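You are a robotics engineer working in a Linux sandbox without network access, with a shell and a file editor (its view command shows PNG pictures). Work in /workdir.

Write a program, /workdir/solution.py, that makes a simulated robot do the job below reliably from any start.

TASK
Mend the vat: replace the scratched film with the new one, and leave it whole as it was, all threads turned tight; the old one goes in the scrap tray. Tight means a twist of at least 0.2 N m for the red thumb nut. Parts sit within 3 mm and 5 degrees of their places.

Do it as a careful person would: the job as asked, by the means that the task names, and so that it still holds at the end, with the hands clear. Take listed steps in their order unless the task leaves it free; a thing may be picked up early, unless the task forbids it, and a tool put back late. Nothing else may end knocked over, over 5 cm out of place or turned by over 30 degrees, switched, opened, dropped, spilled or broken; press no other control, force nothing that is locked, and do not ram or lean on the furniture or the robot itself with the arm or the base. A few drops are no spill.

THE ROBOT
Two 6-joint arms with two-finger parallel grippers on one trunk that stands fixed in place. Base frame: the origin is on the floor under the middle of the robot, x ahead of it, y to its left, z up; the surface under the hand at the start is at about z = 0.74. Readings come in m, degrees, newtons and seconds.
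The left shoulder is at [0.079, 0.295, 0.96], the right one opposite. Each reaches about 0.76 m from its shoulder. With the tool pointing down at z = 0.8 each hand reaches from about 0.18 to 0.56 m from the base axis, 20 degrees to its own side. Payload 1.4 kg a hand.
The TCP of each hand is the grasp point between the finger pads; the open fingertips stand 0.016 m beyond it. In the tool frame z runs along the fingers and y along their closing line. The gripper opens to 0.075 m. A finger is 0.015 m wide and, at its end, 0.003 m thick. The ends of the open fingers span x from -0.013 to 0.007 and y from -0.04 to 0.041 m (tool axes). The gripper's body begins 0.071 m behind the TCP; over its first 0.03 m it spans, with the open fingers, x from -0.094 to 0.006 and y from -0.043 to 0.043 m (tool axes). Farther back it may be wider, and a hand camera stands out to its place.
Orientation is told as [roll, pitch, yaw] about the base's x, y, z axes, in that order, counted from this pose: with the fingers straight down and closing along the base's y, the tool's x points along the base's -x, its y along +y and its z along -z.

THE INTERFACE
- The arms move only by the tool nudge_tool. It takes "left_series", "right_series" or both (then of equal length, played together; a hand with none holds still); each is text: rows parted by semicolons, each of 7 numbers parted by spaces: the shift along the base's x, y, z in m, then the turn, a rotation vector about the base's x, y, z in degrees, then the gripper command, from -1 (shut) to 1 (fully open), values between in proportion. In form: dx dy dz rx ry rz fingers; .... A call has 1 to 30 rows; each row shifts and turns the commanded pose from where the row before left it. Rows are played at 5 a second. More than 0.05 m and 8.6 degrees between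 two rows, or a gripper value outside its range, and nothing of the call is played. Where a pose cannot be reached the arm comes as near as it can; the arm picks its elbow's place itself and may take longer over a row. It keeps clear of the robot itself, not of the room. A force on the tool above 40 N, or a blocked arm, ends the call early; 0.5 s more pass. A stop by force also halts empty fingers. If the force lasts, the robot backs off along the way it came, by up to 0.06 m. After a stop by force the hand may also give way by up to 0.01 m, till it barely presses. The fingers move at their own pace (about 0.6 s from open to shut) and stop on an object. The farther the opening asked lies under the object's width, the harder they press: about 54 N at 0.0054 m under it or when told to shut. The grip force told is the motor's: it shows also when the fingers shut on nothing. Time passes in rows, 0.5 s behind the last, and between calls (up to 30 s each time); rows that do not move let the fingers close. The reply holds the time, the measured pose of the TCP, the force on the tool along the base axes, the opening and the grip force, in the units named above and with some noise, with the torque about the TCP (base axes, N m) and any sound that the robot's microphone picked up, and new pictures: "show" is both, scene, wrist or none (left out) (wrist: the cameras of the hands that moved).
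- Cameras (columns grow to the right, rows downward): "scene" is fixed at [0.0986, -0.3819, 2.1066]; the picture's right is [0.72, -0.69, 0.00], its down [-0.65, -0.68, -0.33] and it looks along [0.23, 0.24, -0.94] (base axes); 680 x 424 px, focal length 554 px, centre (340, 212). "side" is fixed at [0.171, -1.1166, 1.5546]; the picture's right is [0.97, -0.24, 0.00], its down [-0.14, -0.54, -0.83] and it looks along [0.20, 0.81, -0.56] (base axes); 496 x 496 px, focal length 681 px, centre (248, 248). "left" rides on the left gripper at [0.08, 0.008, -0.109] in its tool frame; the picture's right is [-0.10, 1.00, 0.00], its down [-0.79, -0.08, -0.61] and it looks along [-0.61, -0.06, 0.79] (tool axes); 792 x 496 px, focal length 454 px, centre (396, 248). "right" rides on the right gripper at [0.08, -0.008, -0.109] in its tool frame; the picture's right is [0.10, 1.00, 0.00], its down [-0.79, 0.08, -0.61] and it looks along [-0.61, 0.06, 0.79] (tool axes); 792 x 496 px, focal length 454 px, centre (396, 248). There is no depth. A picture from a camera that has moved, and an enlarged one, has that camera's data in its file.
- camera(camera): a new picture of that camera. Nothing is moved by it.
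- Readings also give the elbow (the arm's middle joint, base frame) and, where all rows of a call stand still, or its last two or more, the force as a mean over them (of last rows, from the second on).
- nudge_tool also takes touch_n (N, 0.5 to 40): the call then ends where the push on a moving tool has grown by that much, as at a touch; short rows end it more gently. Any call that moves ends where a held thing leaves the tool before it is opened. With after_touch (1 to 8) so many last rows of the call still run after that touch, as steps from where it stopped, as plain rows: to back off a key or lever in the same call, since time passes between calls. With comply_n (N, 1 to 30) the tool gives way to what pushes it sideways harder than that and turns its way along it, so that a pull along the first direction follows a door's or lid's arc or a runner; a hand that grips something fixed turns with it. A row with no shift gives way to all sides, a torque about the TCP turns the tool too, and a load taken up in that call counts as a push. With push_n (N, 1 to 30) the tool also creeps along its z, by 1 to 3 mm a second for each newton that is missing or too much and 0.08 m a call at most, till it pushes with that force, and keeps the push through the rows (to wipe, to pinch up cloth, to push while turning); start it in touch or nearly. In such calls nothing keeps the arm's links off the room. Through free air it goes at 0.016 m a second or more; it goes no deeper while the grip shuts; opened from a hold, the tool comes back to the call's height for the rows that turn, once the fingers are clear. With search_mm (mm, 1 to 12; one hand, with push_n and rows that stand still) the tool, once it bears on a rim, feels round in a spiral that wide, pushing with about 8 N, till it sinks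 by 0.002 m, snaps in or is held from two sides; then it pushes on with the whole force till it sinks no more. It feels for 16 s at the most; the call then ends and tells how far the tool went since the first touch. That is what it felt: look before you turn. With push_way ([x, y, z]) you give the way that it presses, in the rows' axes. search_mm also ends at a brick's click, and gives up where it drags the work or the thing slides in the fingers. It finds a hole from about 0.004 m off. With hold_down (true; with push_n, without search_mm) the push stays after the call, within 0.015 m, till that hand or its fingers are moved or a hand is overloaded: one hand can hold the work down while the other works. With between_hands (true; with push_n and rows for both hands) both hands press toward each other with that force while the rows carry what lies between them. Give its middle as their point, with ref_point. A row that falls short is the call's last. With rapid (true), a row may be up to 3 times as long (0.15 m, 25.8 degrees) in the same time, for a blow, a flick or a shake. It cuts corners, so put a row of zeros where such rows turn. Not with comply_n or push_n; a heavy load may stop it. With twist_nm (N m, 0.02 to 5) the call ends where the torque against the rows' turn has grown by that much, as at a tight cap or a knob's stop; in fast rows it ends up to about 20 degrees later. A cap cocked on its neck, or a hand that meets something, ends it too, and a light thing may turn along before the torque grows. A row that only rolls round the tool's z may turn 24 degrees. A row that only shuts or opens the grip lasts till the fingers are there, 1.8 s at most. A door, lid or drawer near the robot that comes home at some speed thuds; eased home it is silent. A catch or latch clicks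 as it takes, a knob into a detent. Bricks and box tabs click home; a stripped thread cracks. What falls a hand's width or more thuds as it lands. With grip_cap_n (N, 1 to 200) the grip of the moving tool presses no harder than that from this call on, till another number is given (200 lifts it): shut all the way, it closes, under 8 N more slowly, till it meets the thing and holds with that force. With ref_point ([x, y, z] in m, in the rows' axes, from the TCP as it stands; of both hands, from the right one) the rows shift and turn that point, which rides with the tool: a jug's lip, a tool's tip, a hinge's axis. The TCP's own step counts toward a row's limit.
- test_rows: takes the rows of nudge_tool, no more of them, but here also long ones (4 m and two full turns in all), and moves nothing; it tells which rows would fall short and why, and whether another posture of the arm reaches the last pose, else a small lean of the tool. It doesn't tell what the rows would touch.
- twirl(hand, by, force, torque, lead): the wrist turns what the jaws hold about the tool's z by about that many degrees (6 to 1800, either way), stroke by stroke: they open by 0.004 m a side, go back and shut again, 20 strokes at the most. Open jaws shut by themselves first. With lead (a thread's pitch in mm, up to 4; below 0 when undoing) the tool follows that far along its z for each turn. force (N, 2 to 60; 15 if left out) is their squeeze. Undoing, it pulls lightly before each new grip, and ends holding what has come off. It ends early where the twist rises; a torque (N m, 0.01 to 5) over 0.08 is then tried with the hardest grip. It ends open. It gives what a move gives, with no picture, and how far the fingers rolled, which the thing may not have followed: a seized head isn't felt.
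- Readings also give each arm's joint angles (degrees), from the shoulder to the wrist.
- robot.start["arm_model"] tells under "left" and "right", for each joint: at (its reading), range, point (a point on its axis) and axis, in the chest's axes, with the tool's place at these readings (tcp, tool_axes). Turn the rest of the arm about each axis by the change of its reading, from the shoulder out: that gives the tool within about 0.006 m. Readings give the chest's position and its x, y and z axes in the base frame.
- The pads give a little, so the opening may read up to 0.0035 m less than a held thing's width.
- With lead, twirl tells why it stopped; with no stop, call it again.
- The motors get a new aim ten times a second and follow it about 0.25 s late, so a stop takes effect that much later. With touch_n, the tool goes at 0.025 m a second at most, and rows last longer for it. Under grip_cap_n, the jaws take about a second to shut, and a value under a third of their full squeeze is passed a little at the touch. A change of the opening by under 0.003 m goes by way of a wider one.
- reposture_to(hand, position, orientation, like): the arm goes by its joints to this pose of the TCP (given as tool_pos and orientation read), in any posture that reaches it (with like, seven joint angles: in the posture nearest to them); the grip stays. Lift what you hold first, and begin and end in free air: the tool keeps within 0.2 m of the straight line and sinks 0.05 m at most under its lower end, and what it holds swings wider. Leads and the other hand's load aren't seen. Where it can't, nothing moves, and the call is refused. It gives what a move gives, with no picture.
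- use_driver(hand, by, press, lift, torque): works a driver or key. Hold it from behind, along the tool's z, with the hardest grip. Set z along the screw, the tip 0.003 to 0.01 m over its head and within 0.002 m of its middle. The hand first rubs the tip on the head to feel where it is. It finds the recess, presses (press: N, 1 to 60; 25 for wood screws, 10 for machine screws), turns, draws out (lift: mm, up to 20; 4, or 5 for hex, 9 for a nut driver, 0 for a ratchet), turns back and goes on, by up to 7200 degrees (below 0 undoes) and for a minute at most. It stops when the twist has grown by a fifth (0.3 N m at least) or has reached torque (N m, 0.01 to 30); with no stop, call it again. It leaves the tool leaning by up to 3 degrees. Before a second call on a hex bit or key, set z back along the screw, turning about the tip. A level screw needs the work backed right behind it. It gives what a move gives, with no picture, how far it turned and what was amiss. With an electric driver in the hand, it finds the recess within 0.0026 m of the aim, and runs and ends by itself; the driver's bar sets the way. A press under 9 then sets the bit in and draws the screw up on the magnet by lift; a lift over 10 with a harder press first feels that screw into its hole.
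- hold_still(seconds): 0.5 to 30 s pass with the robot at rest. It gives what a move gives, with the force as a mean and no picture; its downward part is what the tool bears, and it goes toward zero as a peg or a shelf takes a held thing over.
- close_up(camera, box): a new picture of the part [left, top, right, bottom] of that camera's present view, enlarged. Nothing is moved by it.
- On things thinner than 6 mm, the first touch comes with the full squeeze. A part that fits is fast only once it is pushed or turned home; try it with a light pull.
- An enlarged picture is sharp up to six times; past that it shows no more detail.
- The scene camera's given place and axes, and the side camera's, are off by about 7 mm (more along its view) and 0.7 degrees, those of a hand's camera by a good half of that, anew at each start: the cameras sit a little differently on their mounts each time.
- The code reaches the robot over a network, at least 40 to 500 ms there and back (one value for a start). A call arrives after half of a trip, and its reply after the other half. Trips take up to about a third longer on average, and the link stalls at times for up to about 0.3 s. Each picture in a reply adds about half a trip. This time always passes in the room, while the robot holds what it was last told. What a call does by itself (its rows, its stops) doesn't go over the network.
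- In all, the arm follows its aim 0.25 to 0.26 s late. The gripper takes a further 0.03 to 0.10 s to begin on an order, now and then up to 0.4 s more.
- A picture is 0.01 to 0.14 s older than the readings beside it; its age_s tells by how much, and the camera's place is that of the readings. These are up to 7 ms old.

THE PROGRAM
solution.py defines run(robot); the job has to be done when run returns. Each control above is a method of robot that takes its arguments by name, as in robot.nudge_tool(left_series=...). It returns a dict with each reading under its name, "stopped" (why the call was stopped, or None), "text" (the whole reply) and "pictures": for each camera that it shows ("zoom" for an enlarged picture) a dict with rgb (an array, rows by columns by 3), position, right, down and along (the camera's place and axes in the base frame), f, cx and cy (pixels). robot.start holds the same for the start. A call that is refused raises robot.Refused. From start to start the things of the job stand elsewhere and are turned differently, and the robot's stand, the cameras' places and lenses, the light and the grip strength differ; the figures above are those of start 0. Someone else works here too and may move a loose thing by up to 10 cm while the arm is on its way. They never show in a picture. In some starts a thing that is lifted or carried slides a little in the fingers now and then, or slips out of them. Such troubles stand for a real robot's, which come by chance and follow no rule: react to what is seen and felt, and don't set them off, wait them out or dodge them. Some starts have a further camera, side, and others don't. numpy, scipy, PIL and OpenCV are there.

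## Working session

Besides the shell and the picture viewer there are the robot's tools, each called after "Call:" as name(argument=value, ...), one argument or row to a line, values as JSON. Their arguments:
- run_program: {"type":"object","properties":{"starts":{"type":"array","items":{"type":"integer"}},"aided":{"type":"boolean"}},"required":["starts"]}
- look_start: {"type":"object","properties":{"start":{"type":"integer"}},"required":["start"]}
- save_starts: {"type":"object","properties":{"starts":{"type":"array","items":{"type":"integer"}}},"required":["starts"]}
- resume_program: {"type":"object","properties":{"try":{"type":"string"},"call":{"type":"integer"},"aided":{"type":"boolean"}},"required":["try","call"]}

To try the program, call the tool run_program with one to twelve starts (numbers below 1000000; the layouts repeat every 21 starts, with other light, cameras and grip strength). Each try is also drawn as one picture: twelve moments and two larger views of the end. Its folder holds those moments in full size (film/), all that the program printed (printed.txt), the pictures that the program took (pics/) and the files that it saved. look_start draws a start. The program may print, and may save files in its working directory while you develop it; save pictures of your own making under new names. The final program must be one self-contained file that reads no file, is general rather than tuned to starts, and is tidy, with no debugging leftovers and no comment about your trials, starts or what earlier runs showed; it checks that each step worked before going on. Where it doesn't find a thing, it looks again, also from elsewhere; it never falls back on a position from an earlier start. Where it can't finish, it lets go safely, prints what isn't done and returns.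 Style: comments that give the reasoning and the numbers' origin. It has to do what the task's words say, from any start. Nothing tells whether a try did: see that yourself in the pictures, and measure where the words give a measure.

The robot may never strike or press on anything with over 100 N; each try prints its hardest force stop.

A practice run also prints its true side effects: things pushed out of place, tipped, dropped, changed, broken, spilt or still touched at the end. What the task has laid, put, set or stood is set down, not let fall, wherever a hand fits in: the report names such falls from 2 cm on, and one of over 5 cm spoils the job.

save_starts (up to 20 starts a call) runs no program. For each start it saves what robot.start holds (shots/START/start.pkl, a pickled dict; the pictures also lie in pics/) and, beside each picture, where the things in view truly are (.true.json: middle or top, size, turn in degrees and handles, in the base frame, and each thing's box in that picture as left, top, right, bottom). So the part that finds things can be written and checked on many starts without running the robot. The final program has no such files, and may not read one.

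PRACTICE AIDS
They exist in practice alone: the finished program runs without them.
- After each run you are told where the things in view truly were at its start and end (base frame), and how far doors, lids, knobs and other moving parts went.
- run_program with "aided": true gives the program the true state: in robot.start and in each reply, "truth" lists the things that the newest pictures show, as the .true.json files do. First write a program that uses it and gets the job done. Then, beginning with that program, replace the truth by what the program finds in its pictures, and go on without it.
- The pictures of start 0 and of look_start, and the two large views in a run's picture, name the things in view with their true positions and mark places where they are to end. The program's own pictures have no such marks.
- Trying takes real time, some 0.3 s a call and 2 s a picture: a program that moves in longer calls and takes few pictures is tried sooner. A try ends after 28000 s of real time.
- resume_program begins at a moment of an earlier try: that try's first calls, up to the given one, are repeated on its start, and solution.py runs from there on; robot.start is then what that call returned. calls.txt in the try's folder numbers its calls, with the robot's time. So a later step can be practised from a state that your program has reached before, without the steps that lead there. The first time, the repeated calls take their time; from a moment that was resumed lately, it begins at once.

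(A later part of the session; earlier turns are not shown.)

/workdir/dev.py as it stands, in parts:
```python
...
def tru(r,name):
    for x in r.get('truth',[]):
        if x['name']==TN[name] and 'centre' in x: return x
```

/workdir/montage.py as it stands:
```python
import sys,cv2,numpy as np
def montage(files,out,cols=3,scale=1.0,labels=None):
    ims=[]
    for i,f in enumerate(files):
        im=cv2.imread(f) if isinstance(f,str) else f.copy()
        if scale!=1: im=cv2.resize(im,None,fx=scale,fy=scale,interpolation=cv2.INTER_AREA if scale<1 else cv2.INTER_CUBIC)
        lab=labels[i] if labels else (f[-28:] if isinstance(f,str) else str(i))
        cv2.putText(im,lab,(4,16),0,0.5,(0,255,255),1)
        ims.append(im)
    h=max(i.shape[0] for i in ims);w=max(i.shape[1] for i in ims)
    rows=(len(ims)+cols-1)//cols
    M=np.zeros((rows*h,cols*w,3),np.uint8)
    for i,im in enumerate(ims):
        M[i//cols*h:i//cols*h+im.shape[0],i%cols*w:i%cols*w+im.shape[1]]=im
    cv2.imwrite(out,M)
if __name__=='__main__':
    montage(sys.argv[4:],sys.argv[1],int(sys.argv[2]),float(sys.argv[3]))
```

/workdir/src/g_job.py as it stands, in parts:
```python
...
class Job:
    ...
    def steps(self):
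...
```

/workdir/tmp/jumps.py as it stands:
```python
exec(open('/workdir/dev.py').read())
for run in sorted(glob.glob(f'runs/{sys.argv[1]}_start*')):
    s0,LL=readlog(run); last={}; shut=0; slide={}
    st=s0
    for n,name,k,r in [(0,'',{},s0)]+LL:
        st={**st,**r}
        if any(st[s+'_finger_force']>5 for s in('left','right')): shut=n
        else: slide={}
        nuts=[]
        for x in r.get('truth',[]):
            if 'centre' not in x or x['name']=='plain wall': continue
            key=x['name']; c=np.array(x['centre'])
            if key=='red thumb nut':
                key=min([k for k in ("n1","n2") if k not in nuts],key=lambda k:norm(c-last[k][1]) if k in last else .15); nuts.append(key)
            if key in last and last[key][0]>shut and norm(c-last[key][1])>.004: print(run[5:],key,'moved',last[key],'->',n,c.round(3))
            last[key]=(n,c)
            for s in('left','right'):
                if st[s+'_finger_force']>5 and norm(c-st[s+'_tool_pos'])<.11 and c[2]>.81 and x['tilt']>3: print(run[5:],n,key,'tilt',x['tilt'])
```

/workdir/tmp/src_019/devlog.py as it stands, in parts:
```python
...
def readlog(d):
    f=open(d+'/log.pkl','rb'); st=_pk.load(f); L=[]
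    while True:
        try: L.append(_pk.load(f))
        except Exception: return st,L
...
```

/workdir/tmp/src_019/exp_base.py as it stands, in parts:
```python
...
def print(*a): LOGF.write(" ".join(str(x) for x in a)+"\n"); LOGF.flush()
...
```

```bash
cd /workdir && sed -n '/STEP 14/,$p' tmp/mock0/out.txt | cut -c1-150 | head -30; sed -n '1,/STEP 2/p' tmp/mock0/out.txt | cut -c1-150 | head -32
```

```text
== STEP 14 put the vat back call 512 t 988.5 real 46
move vat left [555.32 154.34] -74.93885311743861
see 521 base 0.89 588 [ 0.06 0.37 -0.1 0. 0.02 0.04]
settle 0 [ 0.56 0.3 0.05 0.14 -0.21 0.02] trim [0. 0. 0. 0. 0. 0.]
MOCK NEAR ring
MOCK NEAR ring
524 1015.5 l took wall miss [-13.3 3.6 3.9 0.5 3.9 0.1] F [0, 0, 0] tz 0 o 0.0097
525 1017.4 l moved wall miss [-4. 1.8 -0.9 0.3 1. 0. ] F [0, 0, 0] tz 0 o 0.0097
526 1021.7 l moved wall miss [-4. 0.9 -1.4 -0.1 1.1 0.2] F [0, 0, 0] tz 0 o 0.0097
527 1023.6 l moved wall miss [-2. -0. 3.1 -0.3 0.6 0.2] F [0, 0, 0] tz 0 o 0.0097
MOCK NEAR ring
MOCK NEAR wall
MOCK NEAR wall
MOCK NEAR wall
see 532 base 0.9 486 [-18.71 -0.62 0.13 0. 0.01 0.24]
== STEP 15 check the result call 532 t 1028.9 real 48
confirm 535 base 0.95 1470 [536.45 153.97 740.04] -74.7 0.1
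confirm 536 tray 0.9 360 [ 365.12 -321.09 740.03] -98.0 0.6
confirm 537 old film 0.88 718 [ 365.06 -320.88 744.02] -98.0 0.8
mount left 0.93 [ 0.04 0.02 -0.29 0.01 0.01 -0. ]
mount right 0.86 [ 0.02 -0.01 -0.28 -0.01 -0.03 -0. ]
== STEP 0 find the things call 0 t 0 real 0
confirm 6 base 0.95 1301 [570.32 139.34 740.04] -74.9 0.2
confirm 8 tray 0.9 360 [ 365.12 -321.09 740.02] -98.0 0.6
confirm 10 new film 0.91 514 [364.01 253.99 740. ] -73.0 0.1
confirm 12 base 0.95 1301 [570.32 139.34 740.04] -74.9 0.2
view 16 0.93 1168 [15.68 3.85 7.08 1.28 -0.86 0.02]
view 20 0.94 1074 [-0.34 0.01 -0.22 0.57 0.62 -0.18]
view 24 0.93 1031 [ 0.85 -0.37 0.02 0.38 0.88 0.04]
view 28 0.93 787 [-0.13 0.22 0.1 0.39 0.68 0.02]
calib left 0.3 tilt 0.8 [ 0. 0.06 0.9 0.39 -1.16 0.71 -0. -1.08 1.47 -9.04 -3.85 0. ] [-3.35 1.34 0.16 -0.02 -0.07 -0.21] [ 0.17 0.17 -0.04]
confirm 31 base 0.95 1301 [570.32 139.34 740.04] -74.9 0.2
== STEP 1 bring the vat in reach of both hands call 31 t 39.9 real 7
move vat left [435. -15.] -90.0
see 37 base 0.78 504 [ 0.35 0.77 -0.41 0.01 0.05 -0.07]
settle 1 [ 0.09 0.37 -1.15 -0.02 0.09 0.02] trim [0. 0. 0. 0. 0. 0.]
MOCK NEAR old film
MOCK NEAR ring
41 52.7 l took wall miss [-23.7 6.1 4.5 1.2 6. 0.3] F [0, 0, 0] tz 0 o 0.0097
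42 54.6 l moved wall miss [-6.6 1.6 -1.8 0.2 1.6 0.4] F [0, 0, 0] tz 0 o 0.0097
43 58.5 l moved wall miss [-4.6 4.1 -2.6 1. 1.2 0.2] F [0, 0, 0] tz 0 o 0.0097
44 60.6 l moved wall miss [-2.9 2.5 2.8 0.5 0.7 0.2] F [0, 0, 0] tz 0 o 0.0097
MOCK NEAR ring
MOCK NEAR wall
MOCK NEAR wall
MOCK NEAR wall
see 49 base 0.77 341 [-20.51 13.7 -0.2 0.02 0.03 0.05]
== STEP 2 measure the left arm call 49 t 65.9 real 9
```

Call:
run_program(
  starts=[22,26,27,28,29,31,32,33,34,35,36,39],
  aided=true,
)

```text
start 22: the program ran to its end; ended at 431 s after 245 calls; force stops 0; side effects: none; picture: runs/020_start22/film.png
truly, at the start (base frame, m): vat bottom frame middle [0.516, 0.123, 0.774], turned -36.0 degrees; new film middle [0.249, 0.181, 0.745], turned -34.0 degrees; sealing ring middle [0.516, 0.123, 0.765], turned -36.0 degrees; vat wall middle [0.516, 0.123, 0.784], turned -36.0 degrees; red thumb nut middle [0.434, 0.182, 0.805], turned -36.0 degrees; red thumb nut middle [0.599, 0.063, 0.805], turned -36.0 degrees; scratched film middle [0.516, 0.123, 0.755], turned -36.0 degrees; scrap tray top [0.68, -0.128, 0.744], turned -54.0 degrees; vat leaflet middle [0.759, 0.201, 0.873], turned -51.0 degrees
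truly, at the end (base frame, m): vat bottom frame middle [0.445, -0.008, 0.774], turned -89.0 degrees; new film middle [0.249, 0.181, 0.745], turned -34.0 degrees; sealing ring middle [0.445, -0.008, 0.765], turned -89.0 degrees; vat wall middle [0.445, -0.007, 0.784], turned -90.0 degrees; red thumb nut middle [0.448, 0.232, 0.747], turned 62.0 degrees; red thumb nut middle [0.327, 0.011, 0.747], turned 65.0 degrees; scratched film middle [0.445, -0.008, 0.755], turned -89.0 degrees; scrap tray top [0.68, -0.128, 0.744], turned -54.0 degrees; vat leaflet middle [0.759, 0.201, 0.873], turned -51.0 degrees; scrap tray middle [0.68, -0.128, 0.752], turned -54.0 degrees
Could not take off the right nut this time: left hand out of reach, approached as far as the arm can.
Could not take off the right nut this time: left hand out of reach, approached as far as the arm can.
Could not take off the right nut this time: left hand out of reach, approached as far as the arm can.
Could not take off the right nut this time: left hand out of reach, approached as far as the arm can.
Could not take off the right nut this time: left hand out of reach, approached as far as the arm can.
Could not take off the right nut this time: left hand out of reach, approached as far as the arm can.
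CRASH

start 26: the program ran to its end; ended at 1116 s after 523 calls; force stops 0; side effects: none; picture: runs/020_start26/film.png
truly, at the start (base frame, m): vat bottom frame middle [0.537, 0.239, 0.774], turned -67.0 degrees; new film middle [0.254, 0.313, 0.745], turned -41.0 degrees; sealing ring middle [0.537, 0.239, 0.765], turned -67.0 degrees; vat wall middle [0.537, 0.239, 0.784], turned -67.0 degrees; red thumb nut middle [0.498, 0.333, 0.805], turned -67.0 degrees; red thumb nut middle [0.576, 0.145, 0.805], turned -67.0 degrees; scratched film middle [0.537, 0.239, 0.755], turned -67.0 degrees; scrap tray top [0.67, -0.113, 0.744], turned -23.0 degrees; keep roof middle [0.049, 0.516, 0.765], turned -41.0 degrees; timbered storey middle [0.113, 0.58, 0.763], turned -53.0 degrees
truly, at the end (base frame, m): vat bottom frame middle [0.451, 0.062, 0.774], turned -91.0 degrees; new film middle [0.451, 0.061, 0.755], turned -91.0 degrees; sealing ring middle [0.452, 0.061, 0.765], turned -91.0 degrees; vat wall middle [0.451, 0.062, 0.789], turned -90.0 degrees; red thumb nut middle [0.453, 0.164, 0.805], turned -69.0 degrees; red thumb nut middle [0.353, 0.033, 0.747], turned -6.0 degrees; scratched film middle [0.666, -0.128, 0.749], turned -23.0 degrees; scrap tray top [0.67, -0.113, 0.744], turned -23.0 degrees; square keep middle [0.177, 0.643, 0.777], turned -39.0 degrees; timbered storey middle [0.113, 0.58, 0.763], turned -53.0 degrees; keep roof middle [0.049, 0.516, 0.765], turned -41.0 degrees; plain wall middle [0.049, 0.693, 0.766], turned -43.0 degrees; plain wall middle [0.0, 0.643, 0.766], turned -49.0 degrees; plain wall middle [-0.049, 0.594, 0.766], turned -42.0 degrees; gate wall middle [-0.099, 0.544, 0.766], turned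 -47.0 degrees
Could not take off the right nut this time: neither hand gets at the right nut.
Could not put the old film in the tray this time: the old film is not where it should be.
Could not screw the right nut tight this time: neither hand gets at the right nut.
Could not screw the right nut tight this time: neither hand gets at the right nut.
Could not screw the right nut tight this time: neither hand gets at the right nut.
Could not screw the right nut tight this time: neither hand gets at the right nut.
CRASH

start 27: the program ran to its end; ended at 1539 s after 811 calls; force stops 0; side effects: vat wall is still touched; vat nut is still touched; picture: runs/020_start27/film.png
truly, at the start (base frame, m): vat bottom frame middle [0.368, 0.101, 0.78], turned -111.0 degrees; new film middle [0.345, 0.266, 0.745], turned -103.0 degrees; sealing ring middle [0.368, 0.101, 0.771], turned -111.0 degrees; vat wall middle [0.369, 0.1, 0.79], turned -111.0 degrees; red thumb nut middle [0.406, 0.194, 0.816], turned -111.0 degrees; red thumb nut middle [0.332, 0.004, 0.807], turned -111.0 degrees; scratched film middle [0.367, 0.102, 0.761], turned -111.0 degrees; scrap tray top [0.43, -0.218, 0.744], turned 89.0 degrees; scrap tray middle [0.43, -0.218, 0.752], turned 89.0 degrees; keep roof middle [0.35, 0.53, 0.765], turned -86.0 degrees; yellow flag middle [0.265, 0.528, 0.765], turned -90.0 degrees; timbered storey middle [0.44, 0.53, 0.763], turned -98.0 degrees; square keep middle [0.53, 0.53, 0.777], turned -84.0 degrees
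truly, at the end (base frame, m): vat bottom frame middle [0.453, 0.085, 0.774], turned -110.0 degrees; new film middle [0.453, 0.085, 0.755], turned -110.0 degrees; sealing ring middle [0.453, 0.085, 0.765], turned -110.0 degrees; vat wall middle [0.453, 0.085, 0.788], turned -110.0 degrees; red thumb nut middle [0.487, 0.181, 0.805], turned -72.0 degrees; red thumb nut middle [0.42, -0.01, 0.837], turned 124.0 degrees; scratched film middle [0.429, -0.218, 0.749], turned -92.0 degrees; scrap tray top [0.43, -0.218, 0.744], turned 89.0 degrees; scrap tray middle [0.43, -0.218, 0.752], turned 89.0 degrees; vat leaflet middle [0.734, -0.091, 0.873], turned -84.0 degrees; square keep middle [0.53, 0.53, 0.777], turned -84.0 degrees; timbered storey middle [0.44, 0.53, 0.763], turned -98.0 degrees; keep roof middle [0.35, 0.53, 0.765], turned -86.0 degrees; yellow flag middle [0.265, 0.528, 0.765], turned -90.0 degrees
Could not bring the vat in reach of both hands this time: the base is not where it should be.
Could not screw the right nut tight this time: the base is not where it should be.
Could not screw the right nut tight this time: the base is not where it should be.
Could not screw the right nut tight this time: the base is not where it should be.
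Could not screw the right nut tight this time: the base is not where it should be.
Could not screw the right nut tight this time: the base is not where it should be.
CRASH

start 28: the program ran to its end; ended at 1460 s after 783 calls; force stops 0; side effects: vat wall is still touched; vat nut is still touched; picture: runs/020_start28/film.png
truly, at the start (base frame, m): vat bottom frame middle [0.565, 0.173, 0.774], turned -87.0 degrees; new film middle [0.459, 0.381, 0.745], turned -80.0 degrees; sealing ring middle [0.565, 0.173, 0.765], turned -87.0 degrees; vat wall middle [0.565, 0.173, 0.784], turned -87.0 degrees; red thumb nut middle [0.56, 0.275, 0.805], turned -87.0 degrees; red thumb nut middle [0.57, 0.071, 0.805], turned -87.0 degrees; scratched film middle [0.565, 0.173, 0.755], turned -87.0 degrees; scrap tray top [0.486, -0.252, 0.744], turned -97.0 degrees; scrap tray middle [0.486, -0.252, 0.752], turned -97.0 degrees
truly, at the end (base frame, m): vat bottom frame middle [0.4, 0.06, 0.774], turned -110.0 degrees; new film middle [0.4, 0.059, 0.755], turned -110.0 degrees; sealing ring middle [0.399, 0.059, 0.765], turned -110.0 degrees; vat wall middle [0.399, 0.059, 0.788], turned -110.0 degrees; red thumb nut middle [0.435, 0.155, 0.805], turned 163.0 degrees; red thumb nut middle [0.364, -0.037, 0.833], turned 124.0 degrees; scratched film middle [0.485, -0.254, 0.749], turned -96.0 degrees; scrap tray top [0.486, -0.252, 0.744], turned -97.0 degrees; scrap tray middle [0.486, -0.252, 0.752], turned -97.0 degrees; vat leaflet middle [0.808, 0.21, 0.873], turned -92.0 degrees
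Could not put on the new film this time: stopped in row 10 (left hand): the held thing left the tool; the commanded pose is now the measured one.
Could not screw the right nut tight this time: the base is not where it should be.
Could not screw the right nut tight this time: the base is not where it should be.
Could not screw the right nut tight this time: the base is not where it should be.
Could not screw the right nut tight this time: the base is not where it should be.
Could not screw the right nut tight this time: the base is not where it should be.
CRASH

start 29: the program ran to its end; ended at 2364 s after 1177 calls; force stops 0; side effects: vat wall is still touched; vat nut is still touched; picture: runs/020_start29/film.png
truly, at the start (base frame, m): vat bottom frame middle [0.49, 0.101, 0.774], turned -74.0 degrees; new film middle [0.294, 0.333, 0.745], turned -83.0 degrees; sealing ring middle [0.49, 0.101, 0.765], turned -74.0 degrees; vat wall middle [0.49, 0.101, 0.784], turned -74.0 degrees; red thumb nut middle [0.463, 0.199, 0.805], turned -74.0 degrees; red thumb nut middle [0.518, 0.002, 0.805], turned -74.0 degrees; scratched film middle [0.49, 0.101, 0.755], turned -74.0 degrees; scrap tray top [0.409, -0.209, 0.744], turned -100.0 degrees; scrap tray middle [0.409, -0.209, 0.752], turned -100.0 degrees
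truly, at the end (base frame, m): vat bottom frame middle [0.437, 0.104, 0.774], turned -100.0 degrees; new film middle [0.438, 0.104, 0.755], turned -99.0 degrees; sealing ring middle [0.438, 0.104, 0.765], turned -99.0 degrees; vat wall middle [0.437, 0.104, 0.788], turned -100.0 degrees; red thumb nut middle [0.454, 0.204, 0.805], turned -71.0 degrees; red thumb nut middle [0.419, 0.005, 0.83], turned 124.0 degrees; scratched film middle [0.41, -0.206, 0.749], turned -100.0 degrees; scrap tray top [0.409, -0.209, 0.744], turned -100.0 degrees; scrap tray middle [0.409, -0.209, 0.752], turned -100.0 degrees; vat leaflet middle [0.726, 0.012, 0.873], turned -85.0 degrees; timbered storey middle [0.44, 0.63, 0.763], turned -98.0 degrees; square keep middle [0.53, 0.63, 0.777], turned -84.0 degrees; keep roof middle [0.35, 0.63, 0.765], turned -86.0 degrees
Could not screw the right nut tight this time: the base is not where it should be.
Could not screw the right nut tight this time: the right nut does not catch.
Could not screw the right nut tight this time: the right nut does not catch.
Could not screw the right nut tight this time: something is in the way of the right hand.
CRASH

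start 31: the program ran to its end; ended at 655 s after 337 calls; force stops 0; side effects: vat wall is still touched; picture: runs/020_start31/film.png
truly, at the start (base frame, m): vat bottom frame middle [0.511, 0.112, 0.774], turned -41.0 degrees; new film middle [0.264, 0.236, 0.745], turned -43.0 degrees; sealing ring middle [0.511, 0.112, 0.765], turned -41.0 degrees; vat wall middle [0.511, 0.112, 0.784], turned -41.0 degrees; red thumb nut middle [0.434, 0.179, 0.805], turned -41.0 degrees; red thumb nut middle [0.587, 0.045, 0.805], turned -41.0 degrees; scratched film middle [0.511, 0.112, 0.755], turned -41.0 degrees; scrap tray top [0.723, -0.136, 0.744], turned -58.0 degrees; vat leaflet middle [0.588, 0.376, 0.873], turned -32.0 degrees
truly, at the end (base frame, m): vat bottom frame middle [0.435, 0.024, 0.774], turned -89.0 degrees; new film middle [0.264, 0.236, 0.745], turned -43.0 degrees; sealing ring middle [0.435, 0.024, 0.765], turned -89.0 degrees; vat wall middle [0.435, 0.024, 0.784], turned -89.0 degrees; red thumb nut middle [0.312, 0.066, 0.747], turned 29.0 degrees; red thumb nut middle [0.436, -0.078, 0.805], turned -89.0 degrees; scratched film middle [0.435, 0.024, 0.755], turned -89.0 degrees; scrap tray top [0.723, -0.136, 0.744], turned -58.0 degrees; vat leaflet middle [0.588, 0.383, 0.873], turned -33.0 degrees; scrap tray middle [0.723, -0.136, 0.752], turned -58.0 degrees
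Could not take off the right nut this time: something is in the way of the right hand.
Could not take off the right nut this time: the nut is not between the fingers.
Could not take off the right nut this time: something is in the way of the right hand.
Could not take off the right nut this time: something is in the way of the right hand.
Could not take off the right nut this time: something is in the way of the right hand.
Could not take off the right nut this time: something is in the way of the right hand.
CRASH

start 32: the program ran to its end; ended at 2258 s after 1159 calls; force stops 0; side effects: vat wall is still touched; picture: runs/020_start32/film.png
truly, at the start (base frame, m): vat bottom frame middle [0.473, 0.178, 0.774], turned -104.0 degrees; new film middle [0.313, 0.349, 0.745], turned -80.0 degrees; sealing ring middle [0.473, 0.178, 0.765], turned -104.0 degrees; vat wall middle [0.473, 0.178, 0.784], turned -104.0 degrees; red thumb nut middle [0.497, 0.277, 0.805], turned -104.0 degrees; red thumb nut middle [0.448, 0.079, 0.805], turned -104.0 degrees; scratched film middle [0.473, 0.178, 0.755], turned -104.0 degrees; scrap tray top [0.339, -0.27, 0.744], turned -88.0 degrees; scrap tray middle [0.339, -0.27, 0.752], turned -88.0 degrees; keep roof middle [0.35, 0.63, 0.765], turned -86.0 degrees; yellow flag middle [0.265, 0.628, 0.765], turned -90.0 degrees
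truly, at the end (base frame, m): vat bottom frame middle [0.432, 0.054, 0.774], turned -101.0 degrees; new film middle [0.432, 0.054, 0.755], turned -101.0 degrees; sealing ring middle [0.432, 0.055, 0.765], turned -101.0 degrees; vat wall middle [0.431, 0.055, 0.788], turned -101.0 degrees; red thumb nut middle [0.451, 0.154, 0.805], turned -98.0 degrees; red thumb nut middle [0.312, -0.055, 0.747], turned 110.0 degrees; scratched film middle [0.338, -0.266, 0.749], turned -88.0 degrees; scrap tray top [0.339, -0.27, 0.744], turned -88.0 degrees; scrap tray middle [0.339, -0.27, 0.752], turned -88.0 degrees; vat leaflet middle [0.722, -0.012, 0.873], turned -79.0 degrees
Could not screw the right nut tight this time: the base is not where it should be.
Could not screw the right nut tight this time: the right nut does not catch.
Could not screw the right nut tight this time: the right nut is not where it should be.
Could not screw the right nut tight this time: the right nut does not catch.
Could not screw the right nut tight this time: the right nut does not catch.
CRASH

start 33: the program ran to its end; ended at 2114 s after 1061 calls; force stops 0; side effects: vat wall is still touched; vat nut is still touched; picture: runs/020_start33/film.png
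truly, at the start (base frame, m): vat bottom frame middle [0.4, 0.135, 0.774], turned -129.0 degrees; new film middle [0.358, 0.355, 0.745], turned -94.0 degrees; sealing ring middle [0.4, 0.135, 0.765], turned -129.0 degrees; vat wall middle [0.4, 0.135, 0.784], turned -129.0 degrees; red thumb nut middle [0.464, 0.215, 0.805], turned -129.0 degrees; red thumb nut middle [0.336, 0.056, 0.805], turned -129.0 degrees; scratched film middle [0.4, 0.135, 0.755], turned -129.0 degrees; scrap tray top [0.366, -0.203, 0.744], turned -63.0 degrees; scrap tray middle [0.366, -0.203, 0.752], turned -63.0 degrees; yellow flag middle [0.265, 0.728, 0.765], turned -90.0 degrees; keep roof middle [0.35, 0.73, 0.765], turned -86.0 degrees; timbered storey middle [0.44, 0.73, 0.763], turned -98.0 degrees; gate wall middle [0.265, 0.855, 0.766], turned -92.0 degrees; plain wall middle [0.335, 0.855, 0.766], turned -87.0 degrees; square keep middle [0.53, 0.73, 0.777], turned -84.0 degrees
truly, at the end (base frame, m): vat bottom frame middle [0.447, 0.093, 0.774], turned -91.0 degrees; new film middle [0.448, 0.093, 0.755], turned -91.0 degrees; sealing ring middle [0.448, 0.093, 0.765], turned -91.0 degrees; vat wall middle [0.447, 0.093, 0.788], turned -91.0 degrees; red thumb nut middle [0.45, 0.194, 0.805], turned -86.0 degrees; red thumb nut middle [0.445, -0.008, 0.829], turned 152.0 degrees; scratched film middle [0.365, -0.206, 0.749], turned -64.0 degrees; scrap tray top [0.366, -0.203, 0.744], turned -63.0 degrees; scrap tray middle [0.366, -0.203, 0.752], turned -63.0 degrees; vat leaflet middle [0.725, 0.153, 0.873], turned -93.0 degrees
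Could not screw the right nut tight this time: the base is not where it should be.
Could not screw the right nut tight this time: the base is not where it should be.
Could not screw the right nut tight this time: the right nut does not catch.
Could not screw the right nut tight this time: the right nut does not catch.
Could not screw the right nut tight this time: the base is not where it should be.
Could not screw the right nut tight this time: the base is not where it should be.
CRASH

start 34: the program ran to its end; ended at 591 s after 293 calls; force stops 0; side effects: none; picture: runs/020_start34/film.png
truly, at the start (base frame, m): vat bottom frame middle [0.432, 0.119, 0.774], turned -56.0 degrees; new film middle [0.247, 0.249, 0.745], turned -54.0 degrees; sealing ring middle [0.432, 0.119, 0.765], turned -56.0 degrees; vat wall middle [0.432, 0.119, 0.784], turned -56.0 degrees; red thumb nut middle [0.375, 0.204, 0.805], turned -56.0 degrees; red thumb nut middle [0.49, 0.035, 0.805], turned -56.0 degrees; scratched film middle [0.432, 0.119, 0.755], turned -56.0 degrees; scrap tray top [0.662, -0.11, 0.744], turned -56.0 degrees; scrap tray middle [0.662, -0.11, 0.752], turned -56.0 degrees
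truly, at the end (base frame, m): vat bottom frame middle [0.46, 0.072, 0.774], turned -110.0 degrees; new film middle [0.247, 0.249, 0.745], turned -54.0 degrees; sealing ring middle [0.46, 0.072, 0.765], turned -110.0 degrees; vat wall middle [0.46, 0.073, 0.784], turned -111.0 degrees; red thumb nut middle [0.464, 0.253, 0.747], turned 37.0 degrees; red thumb nut middle [0.429, -0.071, 0.747], turned 77.0 degrees; scratched film middle [0.46, 0.072, 0.755], turned -110.0 degrees; scrap tray top [0.662, -0.11, 0.744], turned -56.0 degrees; square keep middle [0.141, 0.679, 0.777], turned -39.0 degrees
Could not take off the wall this time: no grip takes the wall to its place.
Could not take off the wall this time: no grip takes the wall to its place.
Could not take off the wall this time: no grip takes the wall to its place.
Could not take off the wall this time: no grip takes the wall to its place.
Could not take off the wall this time: no grip takes the wall to its place.
Could not take off the wall this time: no grip takes the wall to its place.
CRASH

start 35: the program ran to its end; ended at 1254 s after 689 calls; force stops 0; side effects: none; picture: runs/020_start35/film.png
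truly, at the start (base frame, m): vat bottom frame middle [0.409, 0.141, 0.774], turned -92.0 degrees; new film middle [0.281, 0.365, 0.745], turned -75.0 degrees; sealing ring middle [0.409, 0.141, 0.765], turned -92.0 degrees; vat wall middle [0.409, 0.141, 0.784], turned -92.0 degrees; red thumb nut middle [0.412, 0.243, 0.805], turned -92.0 degrees; red thumb nut middle [0.406, 0.039, 0.805], turned -92.0 degrees; scratched film middle [0.409, 0.141, 0.755], turned -92.0 degrees; scrap tray top [0.372, -0.195, 0.744], turned -69.0 degrees; scrap tray middle [0.372, -0.195, 0.752], turned -69.0 degrees; vat leaflet middle [0.659, 0.166, 0.873], turned -80.0 degrees
truly, at the end (base frame, m): vat bottom frame middle [0.411, 0.143, 0.774], turned -93.0 degrees; new film middle [0.41, 0.144, 0.755], turned -93.0 degrees; sealing ring middle [0.411, 0.143, 0.765], turned -93.0 degrees; vat wall middle [0.411, 0.142, 0.784], turned -93.0 degrees; red thumb nut middle [0.416, 0.245, 0.805], turned -58.0 degrees; red thumb nut middle [0.405, 0.041, 0.805], turned -16.0 degrees; scratched film middle [0.375, -0.202, 0.749], turned -69.0 degrees; scrap tray top [0.372, -0.195, 0.744], turned -69.0 degrees; keep roof middle [0.3, 0.68, 0.765], turned -86.0 degrees; yellow flag middle [0.215, 0.678, 0.765], turned -90.0 degrees; timbered storey middle [0.39, 0.68, 0.763], turned -98.0 degrees; square keep middle [0.48, 0.68, 0.777], turned -84.0 degrees; plain wall middle [0.285, 0.805, 0.766], turned -87.0 degrees; gate wall middle [0.215, 0.805, 0.766], turned -92.0 degrees; plain wall middle [0.355, 0.805, 0.766], turned -94.0 degrees; scrap tray middle [0.372, -0.195, 0.752], turned -69.0 degrees
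The vat is mended.

start 36: the program ran to its end; ended at 1775 s after 909 calls; force stops 0; side effects: vat wall is still touched; vat nut is still touched; picture: runs/020_start36/film.png
truly, at the start (base frame, m): vat bottom frame middle [0.399, 0.091, 0.774], turned -101.0 degrees; new film middle [0.251, 0.304, 0.745], turned -98.0 degrees; sealing ring middle [0.399, 0.091, 0.765], turned -101.0 degrees; vat wall middle [0.399, 0.091, 0.784], turned -101.0 degrees; red thumb nut middle [0.418, 0.191, 0.805], turned -101.0 degrees; red thumb nut middle [0.38, -0.009, 0.805], turned -101.0 degrees; scratched film middle [0.399, 0.091, 0.755], turned -101.0 degrees; scrap tray top [0.399, -0.24, 0.744], turned -98.0 degrees; scrap tray middle [0.399, -0.24, 0.752], turned -98.0 degrees; vat leaflet middle [0.655, -0.002, 0.873], turned -95.0 degrees
truly, at the end (base frame, m): vat bottom frame middle [0.397, 0.093, 0.774], turned -100.0 degrees; new film middle [0.398, 0.093, 0.755], turned -100.0 degrees; sealing ring middle [0.397, 0.093, 0.765], turned -100.0 degrees; vat wall middle [0.397, 0.093, 0.788], turned -101.0 degrees; red thumb nut middle [0.415, 0.193, 0.805], turned -62.0 degrees; red thumb nut middle [0.379, -0.005, 0.836], turned 131.0 degrees; scratched film middle [0.4, -0.244, 0.749], turned -97.0 degrees; scrap tray top [0.399, -0.24, 0.744], turned -98.0 degrees; scrap tray middle [0.399, -0.24, 0.752], turned -98.0 degrees; vat leaflet middle [0.655, -0.002, 0.873], turned -95.0 degrees
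Could not take off the wall this time: the wall slipped from the fingers.
Could not take off the wall this time: stopped in row 1 (left hand): the held thing left the tool; the commanded pose is now the measured one.
Could not take off the wall this time: stopped in row 13 (left hand): the held thing left the tool; the commanded pose is now the measured one.
Could not screw the right nut tight this time: the base is not where it should be.
Could not screw the right nut tight this time: the base is not where it should be.
Could not screw the right nut tight this time: the base is not where it should be.
CRASH

start 39: the program ran to its end; ended at 2287 s after 1186 calls; force stops 0; side effects: vat wall is still touched; vat nut is still touched; picture: runs/020_start39/film.png
truly, at the start (base frame, m): vat bottom frame middle [0.534, 0.118, 0.774], turned -80.0 degrees; new film middle [0.368, 0.356, 0.745], turned -94.0 degrees; sealing ring middle [0.534, 0.118, 0.765], turned -80.0 degrees; vat wall middle [0.534, 0.118, 0.784], turned -80.0 degrees; red thumb nut middle [0.516, 0.218, 0.805], turned -80.0 degrees; red thumb nut middle [0.552, 0.017, 0.805], turned -80.0 degrees; scratched film middle [0.534, 0.118, 0.755], turned -80.0 degrees; scrap tray top [0.474, -0.248, 0.744], turned -98.0 degrees; scrap tray middle [0.474, -0.248, 0.752], turned -98.0 degrees
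truly, at the end (base frame, m): vat bottom frame middle [0.404, 0.06, 0.774], turned -101.0 degrees; new film middle [0.404, 0.06, 0.755], turned -101.0 degrees; sealing ring middle [0.404, 0.06, 0.765], turned -101.0 degrees; vat wall middle [0.403, 0.059, 0.788], turned -101.0 degrees; red thumb nut middle [0.423, 0.16, 0.805], turned -70.0 degrees; red thumb nut middle [0.385, -0.033, 0.818], turned -71.0 degrees; scratched film middle [0.472, -0.25, 0.749], turned -98.0 degrees; scrap tray top [0.474, -0.248, 0.744], turned -98.0 degrees; scrap tray middle [0.474, -0.248, 0.752], turned -98.0 degrees; vat leaflet middle [0.775, 0.051, 0.873], turned -88.0 degrees
Could not screw the right nut tight this time: the base is not where it should be.
Could not screw the right nut tight this time: the right nut does not catch.
Could not screw the right nut tight this time: the right nut does not catch.
Could not screw the right nut tight this time: the right nut does not catch.
CRASH
```

```bash
cd /workdir; sed -n '/STEP 12/,$p' runs/020_start35/out.txt | grep -vE " open " | cut -c1-140 | head -120
```

```text
== STEP 12 screw the left nut tight call 415 t 730.4 real 1281
see 423 base 0.57 774 [ 0.41 -0.25 0.27 0.01 0.01 -0.18]
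settle 3 [-0.19 0.05 -0.54 -0.14 0.11 -0.03] trim [ 0. 0.09 0. -0.1 0. 0. ]
429 755.5 r took wall miss [ 0.2 -0.1 -0.4 -0.1 0.1 -0. ] F [-1.1, -0.1, -1.0] tz -0.01 o 0.0277
see 434 left nut 0.75 191 [-0.14 -0.53 0. -0. -0. -0. ]
settle 4 [ 0.66 -0.56 1.14 0.2 -0.22 -0.06] trim [ 0.04 -0.03 0. -0.1 0. 0. ]
441 767.6 l took left nut miss [ 0.3 -0.7 0.6 0.2 -0.2 -0.1] F [0.9, -0.1, 0.8] tz -0.01 o 0.0258
442 771.0 l moved left nut miss [-0.1 0.1 -0.8 0.1 -0.2 0.1] F [-1.0, -0.7, -0.3] tz 0.01 o 0.0258
443 773.0 l moved left nut miss [ 0.1 -0.9 -1.1 -0.2 0. 0.1] F [-0.2, 0.3, -0.4] tz 0.04 o 0.0258
444 777.2 l moved left nut miss [ 1.4 -0.3 0. 0.1 -0.1 -0.1] F [1.4, -0.4, -0.5] tz -0.01 o 0.0258
load 446 left nut 0.65 0.67 119 [ 0.15 -0.01 0.42 0.02 -0.01 -0. ]
see 446 base 0.45 280 [-0.17 2.14 -0.1 -0. 0. -0.06]
settle 1 [-0.19 -0.45 -0.66 -0.19 0.21 -0.05] trim [-0.02 -0.03 0. -0.1 0. 0. ]
449 784.3 l moved left nut miss [-0.5 -0.4 3.5 -0.1 -0.1 -0.1] F [-1.7, 0.2, 0.9] tz -0.01 o 0.0258
nut at [-0.49 -0.43 5.53]
451 792.1 l moved left nut miss [-1.2 -0.8 3. -0.3 0.2 0.3] F [-0.2, -0.6, 0.4] tz 0.0 o 0.0258
452 794.1 l pull 0.5 miss [-2.4 -1.7 -7.5 -0.2 0.6 -0.1] F [-0.2, -1.2, -3.9] tz 0.01 o 0.0258
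457 804.7 l undone 4.89 miss [-0.9 -0.6 -1.4 -0. 0.2 0.3] F [-0.7, -0.3, 0.6] tz 0.05 o 0.0258
460 812.7 l undone 4.33 miss [-0.1 -1.3 0.3 -0.4 -0. 0.2] F [3.1, -0.6, 1.2] tz 0.01 o 0.0258
463 820.5 l undone 3.78 miss [-0.2 -0.7 -0.9 -0.2 0.3 -0. ] F [0.9, -0.7, -0.8] tz 0.0 o 0.0258
467 829.3 l undone 3.22 miss [-0.4 -0.2 -1.2 -0.3 0. 0.2] F [0.1, -0.3, 0.5] tz 0.03 o 0.0258
470 837.2 l undone 2.67 miss [ 0.5 -0.4 -0.3 0.1 0.2 0.4] F [0.2, -1.1, -0.2] tz 0.05 o 0.0258
473 845.2 l undone 2.11 miss [ 0.9 -0.2 0.3 -0.2 -0.1 0. ] F [2.2, -0.3, -0.2] tz -0.02 o 0.0262
477 854.8 l undone 1.56 miss [ 0.2 -0.2 -0.7 -0. 0.1 0.5] F [0.1, -0.2, 0.9] tz -0.03 o 0.0258
480 862.8 l undone 1.00 miss [ 1. 0.5 0.2 0.1 -0.1 0.1] F [1.3, -0.1, 0.4] tz 0.02 o 0.0258
483 871.8 l undone 0.44 miss [-0.2 -0.2 -0.8 -0.2 0.2 0.3] F [-1.7, 0.1, 0.0] tz 0.01 o 0.0262
487 881.4 l undone -0.11 miss [ 0.5 -0.4 -1.1 -0.3 0.4 0.7] F [1.6, 0.4, 0.3] tz 0.07 o 0.0255
!! 490 nudge_tool ['stopped:stopped in row 4 (left hand): the torque grew by the amount asked; the commanded pose is now the measured one', 
490 888.4 l undone -0.11 miss [0. 0. 0. 0. 0. 0.] F [-0.1, 1.2, -1.0] tz -0.05 o 0.0258
493 894.4 l tighten miss [-0.8 -0.4 -0.7 -0.1 0.2 1. ] F [1.0, 0.3, 0.3] tz 0.02 o 0.0258
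494 895.5 l tighten miss [-1.1 -0.2 -0.9 -0.2 0.3 1.2] F [-1.7, -0.3, -0.1] tz 0.08 o 0.0258
495 896.7 l tighten miss [-1.2 0.3 -1.1 -0.1 0.3 1. ] F [-2.1, 0.4, 0.2] tz 0.04 o 0.0258
496 897.9 l tighten miss [-1.3 -0.7 -0.6 -0.2 0.3 1. ] F [1.2, -0.1, -0.5] tz 0.05 o 0.0258
497 899.2 l tighten miss [-1.3 -0.2 -0.7 -0.1 0.3 1.1] F [-1.9, 0.5, 0.4] tz -0.03 o 0.0258
498 900.4 l tighten miss [-1.2 -0.8 -0.6 -0.1 0.2 0.9] F [1.2, -0.8, 0.0] tz 0.08 o 0.0258
499 901.6 l tighten miss [-1.1 -0.3 -0.3 -0.1 0.2 0.9] F [3.2, -0.1, 0.3] tz 0.08 o 0.0258
500 902.8 l tighten miss [-1. 0.9 -0.9 -0. 0.3 0.9] F [-0.2, -0.5, 0.0] tz 0.09 o 0.0258
501 904.0 l tighten miss [-1. -0.3 -0.9 -0. 0.3 1. ] F [-1.8, -0.6, -0.4] tz 0.02 o 0.0258
502 905.2 l tighten miss [-0.8 0.1 -0.8 -0. 0.4 1.1] F [0.4, 0.9, -0.9] tz 0.05 o 0.0258
503 906.4 l tighten miss [-0.8 0.2 -0.8 -0. 0.4 1. ] F [0.7, 0.9, -0.2] tz 0.07 o 0.0258
504 907.5 l tighten miss [-0.7 0.6 -0.9 0. 0.4 0.8] F [1.2, -0.3, -0.8] tz 0.09 o 0.0258
505 908.7 l tighten miss [-0.6 -0.1 -0.9 0.2 0.4 0.9] F [0.6, 0.1, -0.4] tz 0.04 o 0.0258
506 909.9 l tighten miss [-0.6 -0.1 -1. 0. 0.5 1.3] F [-0.1, -0.1, 0.7] tz 0.08 o 0.0258
!! 509 nudge_tool ['stopped:stopped in row 3 (left hand): the torque grew by the amount asked; the commanded pose is now the measured one', 
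509 916.4 l undone -0.11 miss [0. 0. 0. 0. 0. 0.] F [0.1, 0.3, 0.0] tz -0.08 o 0.0262
512 922.5 l tighten miss [-0.4 -0.6 -0.4 -0.1 0.2 1.1] F [-1.0, -0.6, 0.1] tz 0.07 o 0.0255
513 923.7 l tighten miss [-0.3 -0.5 -0.7 -0.1 0.3 1.2] F [-0.6, -0.7, 0.7] tz 0.07 o 0.0255
514 924.9 l tighten miss [-0.3 -0.4 -0.7 -0. 0.4 1.3] F [-1.5, -0.5, -0.2] tz 0.03 o 0.0255
515 926.1 l tighten miss [-0.2 -0.4 -0.6 -0.1 0.4 1.3] F [-0.2, -0.2, 0.4] tz 0.07 o 0.0255
516 927.3 l tighten miss [-0.4 -0.5 -0.5 -0.1 0.4 1.4] F [0.8, -0.4, 0.1] tz 0.08 o 0.0255
517 928.5 l tighten miss [-0.4 -0.5 -0.8 0.1 0.5 1.4] F [0.3, 0.8, 0.8] tz 0.03 o 0.0255
518 929.6 l tighten miss [-0.3 -0.6 -0.5 -0. 0.4 1.4] F [0.8, -0.6, -0.4] tz 0.07 o 0.0255
519 930.8 l tighten miss [-0. -0.4 -0.3 0. 0.4 2.8] F [2.4, -0.9, -0.4] tz 0.36 o 0.0251
520 932.0 l tighten miss [-0.1 -0.8 -0.3 0. 0.4 4.3] F [3.0, -0.8, 0.1] tz 0.54 o 0.0255
see 524 base 0.53 978 [ 0.8 -0.86 0.04 0. -0.01 -0.55]
part 524 left nut 0.78 189 [-0.12 -0.26 0.25 0. -0. -0. ]
== STEP 13 screw the right nut tight call 526 t 940.9 real 1768
see 533 base 0.37 933 [ 0.23 0.58 0.15 -0.07 0.01 0.19]
settle 5 [ 0.24 -0.78 -0.25 -0.17 -0.22 0.04] trim [-0.01 0. 0. -0.16 -0.1 -0.52]
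541 964.0 l took wall miss [-0.5 -0.5 -0.3 -0.2 0. 0.1] F [-0.4, -0.5, -0.2] tz 0.07 o 0.0277
see 546 right nut 0.76 190 [ 0.26 -0.41 -0. -0. -0. -0. ]
settle 1 [ 0.26 0.35 0.75 0.08 0.08 -0.17] trim [0. 0. 0. 0. 0. 0.]
550 975.3 r took right nut miss [-0. 0.6 0.8 0.1 0.1 -0.1] F [0.5, -0.7, 0.5] tz 0.03 o 0.0258
551 978.5 r moved right nut miss [-0.8 0.3 -1.1 0.2 -0. 0. ] F [-2.5, -1.8, -1.2] tz 0.01 o 0.0258
552 981.1 r moved right nut miss [-0.2 0.7 1.6 0. 0.1 -0.1] F [-2.6, -2.1, -0.2] tz -0.01 o 0.0258
553 985.4 r moved right nut miss [ 0.8 0.4 0.2 0. -0.1 0.1] F [1.0, 0.4, 0.3] tz 0.0 o 0.0258
load 555 right nut 0.57 0.58 123 [-1.1 0.03 0.16 -0.01 -0.01 0. ]
see 555 base 0.34 985 [-0.97 -0.19 0.06 -0.01 0.01 -0.23]
settle 9 [-1.21 -0.78 -2.52 -0.1 0.18 -0.01] trim [ 0.02 -0.49 0.69 -0.49 0. 0.03]
567 999.8 r moved right nut miss [-2.2 -0.2 7.5 0.1 -0.1 0.1] F [-0.8, -0.9, 1.1] tz 0.0 o 0.0258
nut at [-2.18 -0.14 9.52]
569 1007.4 r moved right nut miss [ 1.9 -1. 6.5 0.2 -0.6 0.1] F [-2.7, -2.1, 2.4] tz -0.03 o 0.0258
570 1009.6 r pull 8.7 miss [ 0.5 0.3 0.7 0.1 -0.6 -0. ] F [0.9, 0.6, -0.3] tz -0.02 o 0.0258
571 1010.8 r moved right nut miss [-0.1 0.7 0.5 0.2 -0.4 -0.1] F [0.1, 0.3, -0.6] tz -0.03 o 0.0258
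573 1018.4 r moved right nut miss [-0.3 1.1 1.7 0.3 -0.4 -0.2] F [0.1, 0.4, 0.0] tz -0.01 o 0.0258
load 575 right nut 0.57 0.58 122 [-0. -0.04 -0.05 -0.02 0. 0. ]
see 575 base 0.34 980 [ 0.06 -0.09 0.03 -0.01 0.01 -0.11]
settle 2 [ 0.31 0.44 0.37 0.16 -0.29 0.18] trim [-0.04 -0.13 0.4 -0.31 0. -0.13]
579 1026.2 r moved right nut miss [-0.9 0. 7.5 0.2 -0.3 0.1] F [1.0, 0.5, 3.4] tz 0.01 o 0.0258
nut at [-0.78 0.06 9.47]
581 1033.9 r moved right nut miss [ 0.4 0.9 5.7 -0. -0.5 0.4] F [3.8, 4.2, 3.0] tz 0.0 o 0.0258
582 1036.2 r pull 7.6 miss [-0.8 -0.9 -0.4 -0.3 0. 0.2] F [-3.9, -3.9, -0.4] tz -0.01 o 0.0258
583 1037.3 r moved right nut miss [-0.1 -1. -1.8 -0.2 -0.2 0.2] F [2.2, 3.7, 0.5] tz -0.01 o 0.0258
585 1045.0 r moved right nut miss [ 0.3 -0.4 0.4 0.2 -0.3 0.2] F [0.8, 0.7, -0.3] tz 0.02 o 0.0258
load 587 right nut 0.57 0.58 122 [-0.02 -0.03 -0.03 -0.02 0.02 0. ]
see 587 base 0.36 972 [0.08 0.25 0.11 0. 0.02 0.02]
settle 1 [-0.46 0.31 -0.13 -0.28 0.04 0.16] trim [-0.04 0.07 0.03 -0.09 0. -0.13]
590 1052.2 r moved right nut miss [-1.6 0.2 3.5 -0.1 -0.1 0.2] F [-3.3, -3.7, 0.3] tz 0.06 o 0.0258
nut at [-1.59 0.21 5.5 ]
592 1059.8 r moved right nut miss [-0.8 -1.3 3.7 -0.2 0.2 0.7] F [-1.8, -0.5, -0.6] tz 0.0 o 0.0258
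593 1062.1 r pull 1.0 miss [-2.1 -0.1 -7. -0.4 0.4 0.2] F [0.6, -0.1, -3.7] tz 0.03 o 0.0258
598 1073.7 r undone 4.89 miss [-0.3 -0.8 -1.5 -0. 0.3 0.6] F [-0.9, 0.0, 0.0] tz 0.03 o 0.0255
601 1082.4 r undone 4.33 miss [-0.6 0.8 -1. 0.3 0.1 0.4] F [3.1, 3.3, 0.8] tz 0.01 o 0.0258
604 1091.6 r undone 3.78 miss [-0.5 0.2 -1.6 0.2 0.5 0.5] F [0.2, 1.0, 0.3] tz 0.02 o 0.0262
608 1102.0 r undone 3.22 miss [-1. -0.2 -1.4 0. 0.2 0.7] F [-1.1, -1.5, -0.4] tz 0.04 o 0.0258
611 1111.7 r undone 2.67 miss [-0.6 -0.4 -1.8 -0.5 0.4 0.8] F [-2.0, -2.5, 0.5] tz 0.02 o 0.0262
614 1121.1 r undone 2.11 miss [-0.4 0.2 -0.3 -0.1 0.6 0.8] F [-0.4, 0.2, 0.6] tz 0.04 o 0.0258
618 1130.9 r undone 1.56 miss [-0.6 1. -0.4 0.4 -0. 0.8] F [4.7, 4.5, 1.4] tz 0.04 o 0.0258
621 1141.0 r undone 1.00 miss [-1.1 0.2 -1.6 -0. 0.3 0.6] F [-2.0, -0.5, 0.4] tz 0.02 o 0.0262
624 1150.2 r undone 0.44 miss [-1.2 0.3 -1.1 0.3 0.3 0.6] F [-1.1, -0.3, -0.5] tz 0.07 o 0.0255
!! 628 nudge_tool ['stopped:stopped in row 10 (right hand): the torque grew by the amount asked; the commanded pose is now the measured one'
628 1159.6 r undone 0.44 miss [0. 0. 0. 0. 0. 0.] F [1.3, -0.2, 0.9] tz -0.01 o 0.0262
631 1165.6 r tighten miss [-1.7 -0.7 -1.2 -0.3 -0.2 0.8] F [0.1, 0.0, 0.5] tz 0.09 o 0.0255
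632 1166.8 r tighten miss [-1.4 -1.1 -1.1 -0.2 -0.1 1.3] F [-1.4, -1.6, 0.1] tz 0.1 o 0.0255
633 1168.0 r tighten miss [-1.3 -1.3 -1.1 -0.5 0. 1.2] F [-2.1, -2.7, 0.6] tz 0.1 o 0.0255
634 1169.3 r tighten miss [-2.1 -0.4 -1.4 -0.4 0. 1.4] F [-3.6, -4.5, -0.4] tz 0.06 o 0.0255
635 1170.4 r tighten miss [-1.7 -0.8 -1.3 -0.4 -0.1 1.2] F [0.1, -1.1, 0.5] tz 0.11 o 0.0255
636 1171.6 r tighten miss [-1. -1.4 -0.7 -0.3 -0. 1.2] F [1.0, -0.7, 0.4] tz 0.1 o 0.0255
637 1172.8 r tighten miss [-1.1 -1.3 -1. -0.3 -0.1 1.3] F [-0.5, 0.3, 0.6] tz 0.11 o 0.0255
638 1174.0 r tighten miss [-1. -1.5 -1. -0.4 0. 1.2] F [-2.1, -2.6, 0.7] tz 0.08 o 0.0255
639 1175.2 r tighten miss [-1.1 -1.3 -0.9 -0.4 -0.1 1.3] F [-0.1, -0.4, -0.1] tz 0.13 o 0.0255
640 1176.4 r tighten miss [-1.6 -0.8 -0.6 -0.4 0. 1.2] F [1.8, 2.1, 0.0] tz 0.1 o 0.0255
641 1177.6 r tighten miss [-1.2 -1.5 -0.8 -0.4 0.1 1.2] F [1.8, 2.0, 0.1] tz 0.12 o 0.0255
642 1178.8 r tighten miss [-1.3 -1.2 -1.2 -0.5 0.1 1.4] F [-2.5, -3.0, 0.2] tz 0.13 o 0.0255
643 1180.0 r tighten miss [-1.1 -1.3 -1.1 -0.5 0.2 1.5] F [-1.4, -2.2, 0.5] tz 0.08 o 0.0255
644 1181.1 r tighten miss [-1.2 -1.1 -1.1 -0.4 0.3 1.4] F [-0.6, -0.8, 0.6] tz 0.13 o 0.0255
!! 647 nudge_tool ['stopped:stopped in row 2 (right hand): the torque grew by the amount asked; the commanded pose is now the measured one',
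647 1187.4 r undone 0.44 miss [0. 0. 0. 0. 0. 0.] F [-1.3, -1.1, 0.4] tz -0.08 o 0.0258
650 1193.5 r tighten miss [ 0.4 0.9 1.1 0.1 -0.2 2. ] F [2.3, 1.8, 1.6] tz 0.11 o 0.0255
651 1194.7 r tighten miss [-0.1 1.1 1. 0.1 -0.2 2.1] F [0.3, 0.6, 1.2] tz 0.09 o 0.0255
```

```bash
cd /workdir && cat > tmp/wz.py <<'E'
exec(open('/workdir/dev.py').read())
import re
for d in sorted(glob.glob(f'runs/{sys.argv[1]}_start*')):
    st,L=readlog(d); steps={int(m[1]):int(m[0]) for m in re.findall(r'== STEP (\d+) .* call (\d+)',open(d+'/out.txt').read())}
    out=[];last=None
    for n,name,k,r in L:
        if n-1 in steps and steps[n-1] in (4,5,6,11,12,13,14): out.append(f'[{steps[n-1]}]')
        w=tru(r,'wall')
        if w:
            z=round(w['centre'][2]*1000)
            if z!=last and 780<z<795: out.append(str(z))
            last=z
    print(d[-2:],' '.join(out)[:200])
E
python3 tmp/wz.py 020 | head -20; python3 tmp/jumps.py 020 | head -20
```

```text
22 784 784 [4] [5]
26 784 794 784 [4] [5] [6] [11] 792 785 784 [12] 785 784 785 786 789 [13]
27 790 786 785 784 [4] [5] [6] [11] 792 791 785 784 [12] 785 786 789 [13] 788 787 789 788 789 788 789 788 789 788
28 784 784 [4] [5] [6] [11] 793 784 [12] 785 788 [13]
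29 784 793 785 784 [4] [5] [6] 782 [11] 782 793 785 784 [12] 785 786 788 [13] 789 788
31 784 784 [4] [5]
32 784 793 794 784 [4] [5] [6] [11] 792 784 [12] 785 786 789 [13] 788 789 788 789 788 787 788
33 784 784 [4] [5] [6] 782 [11] 782 791 784 [12] 785 786 788 [13]
34 784 784 [4] [5] [6]
35 784 [4] [5] [6] 782 [11] 782 791 784 [12] 785 786 789 [13] 788 787 786 787 786 785 784
36 784 [4] [5] [6] 783 [11] 781 794 785 784 [12] 785 786 789 [13] 788 789 788
39 784 792 784 [4] [5] [6] [11] 791 786 785 784 [12] 785 786 788 [13] 787 788 789 788 789 788
020_start27 43 vat wall tilt 4
020_start31 vat leaflet moved (28, array([0.59, 0.38, 0.87])) -> 29 [0.59 0.38 0.87]
020_start36 443 vat wall tilt 12
```

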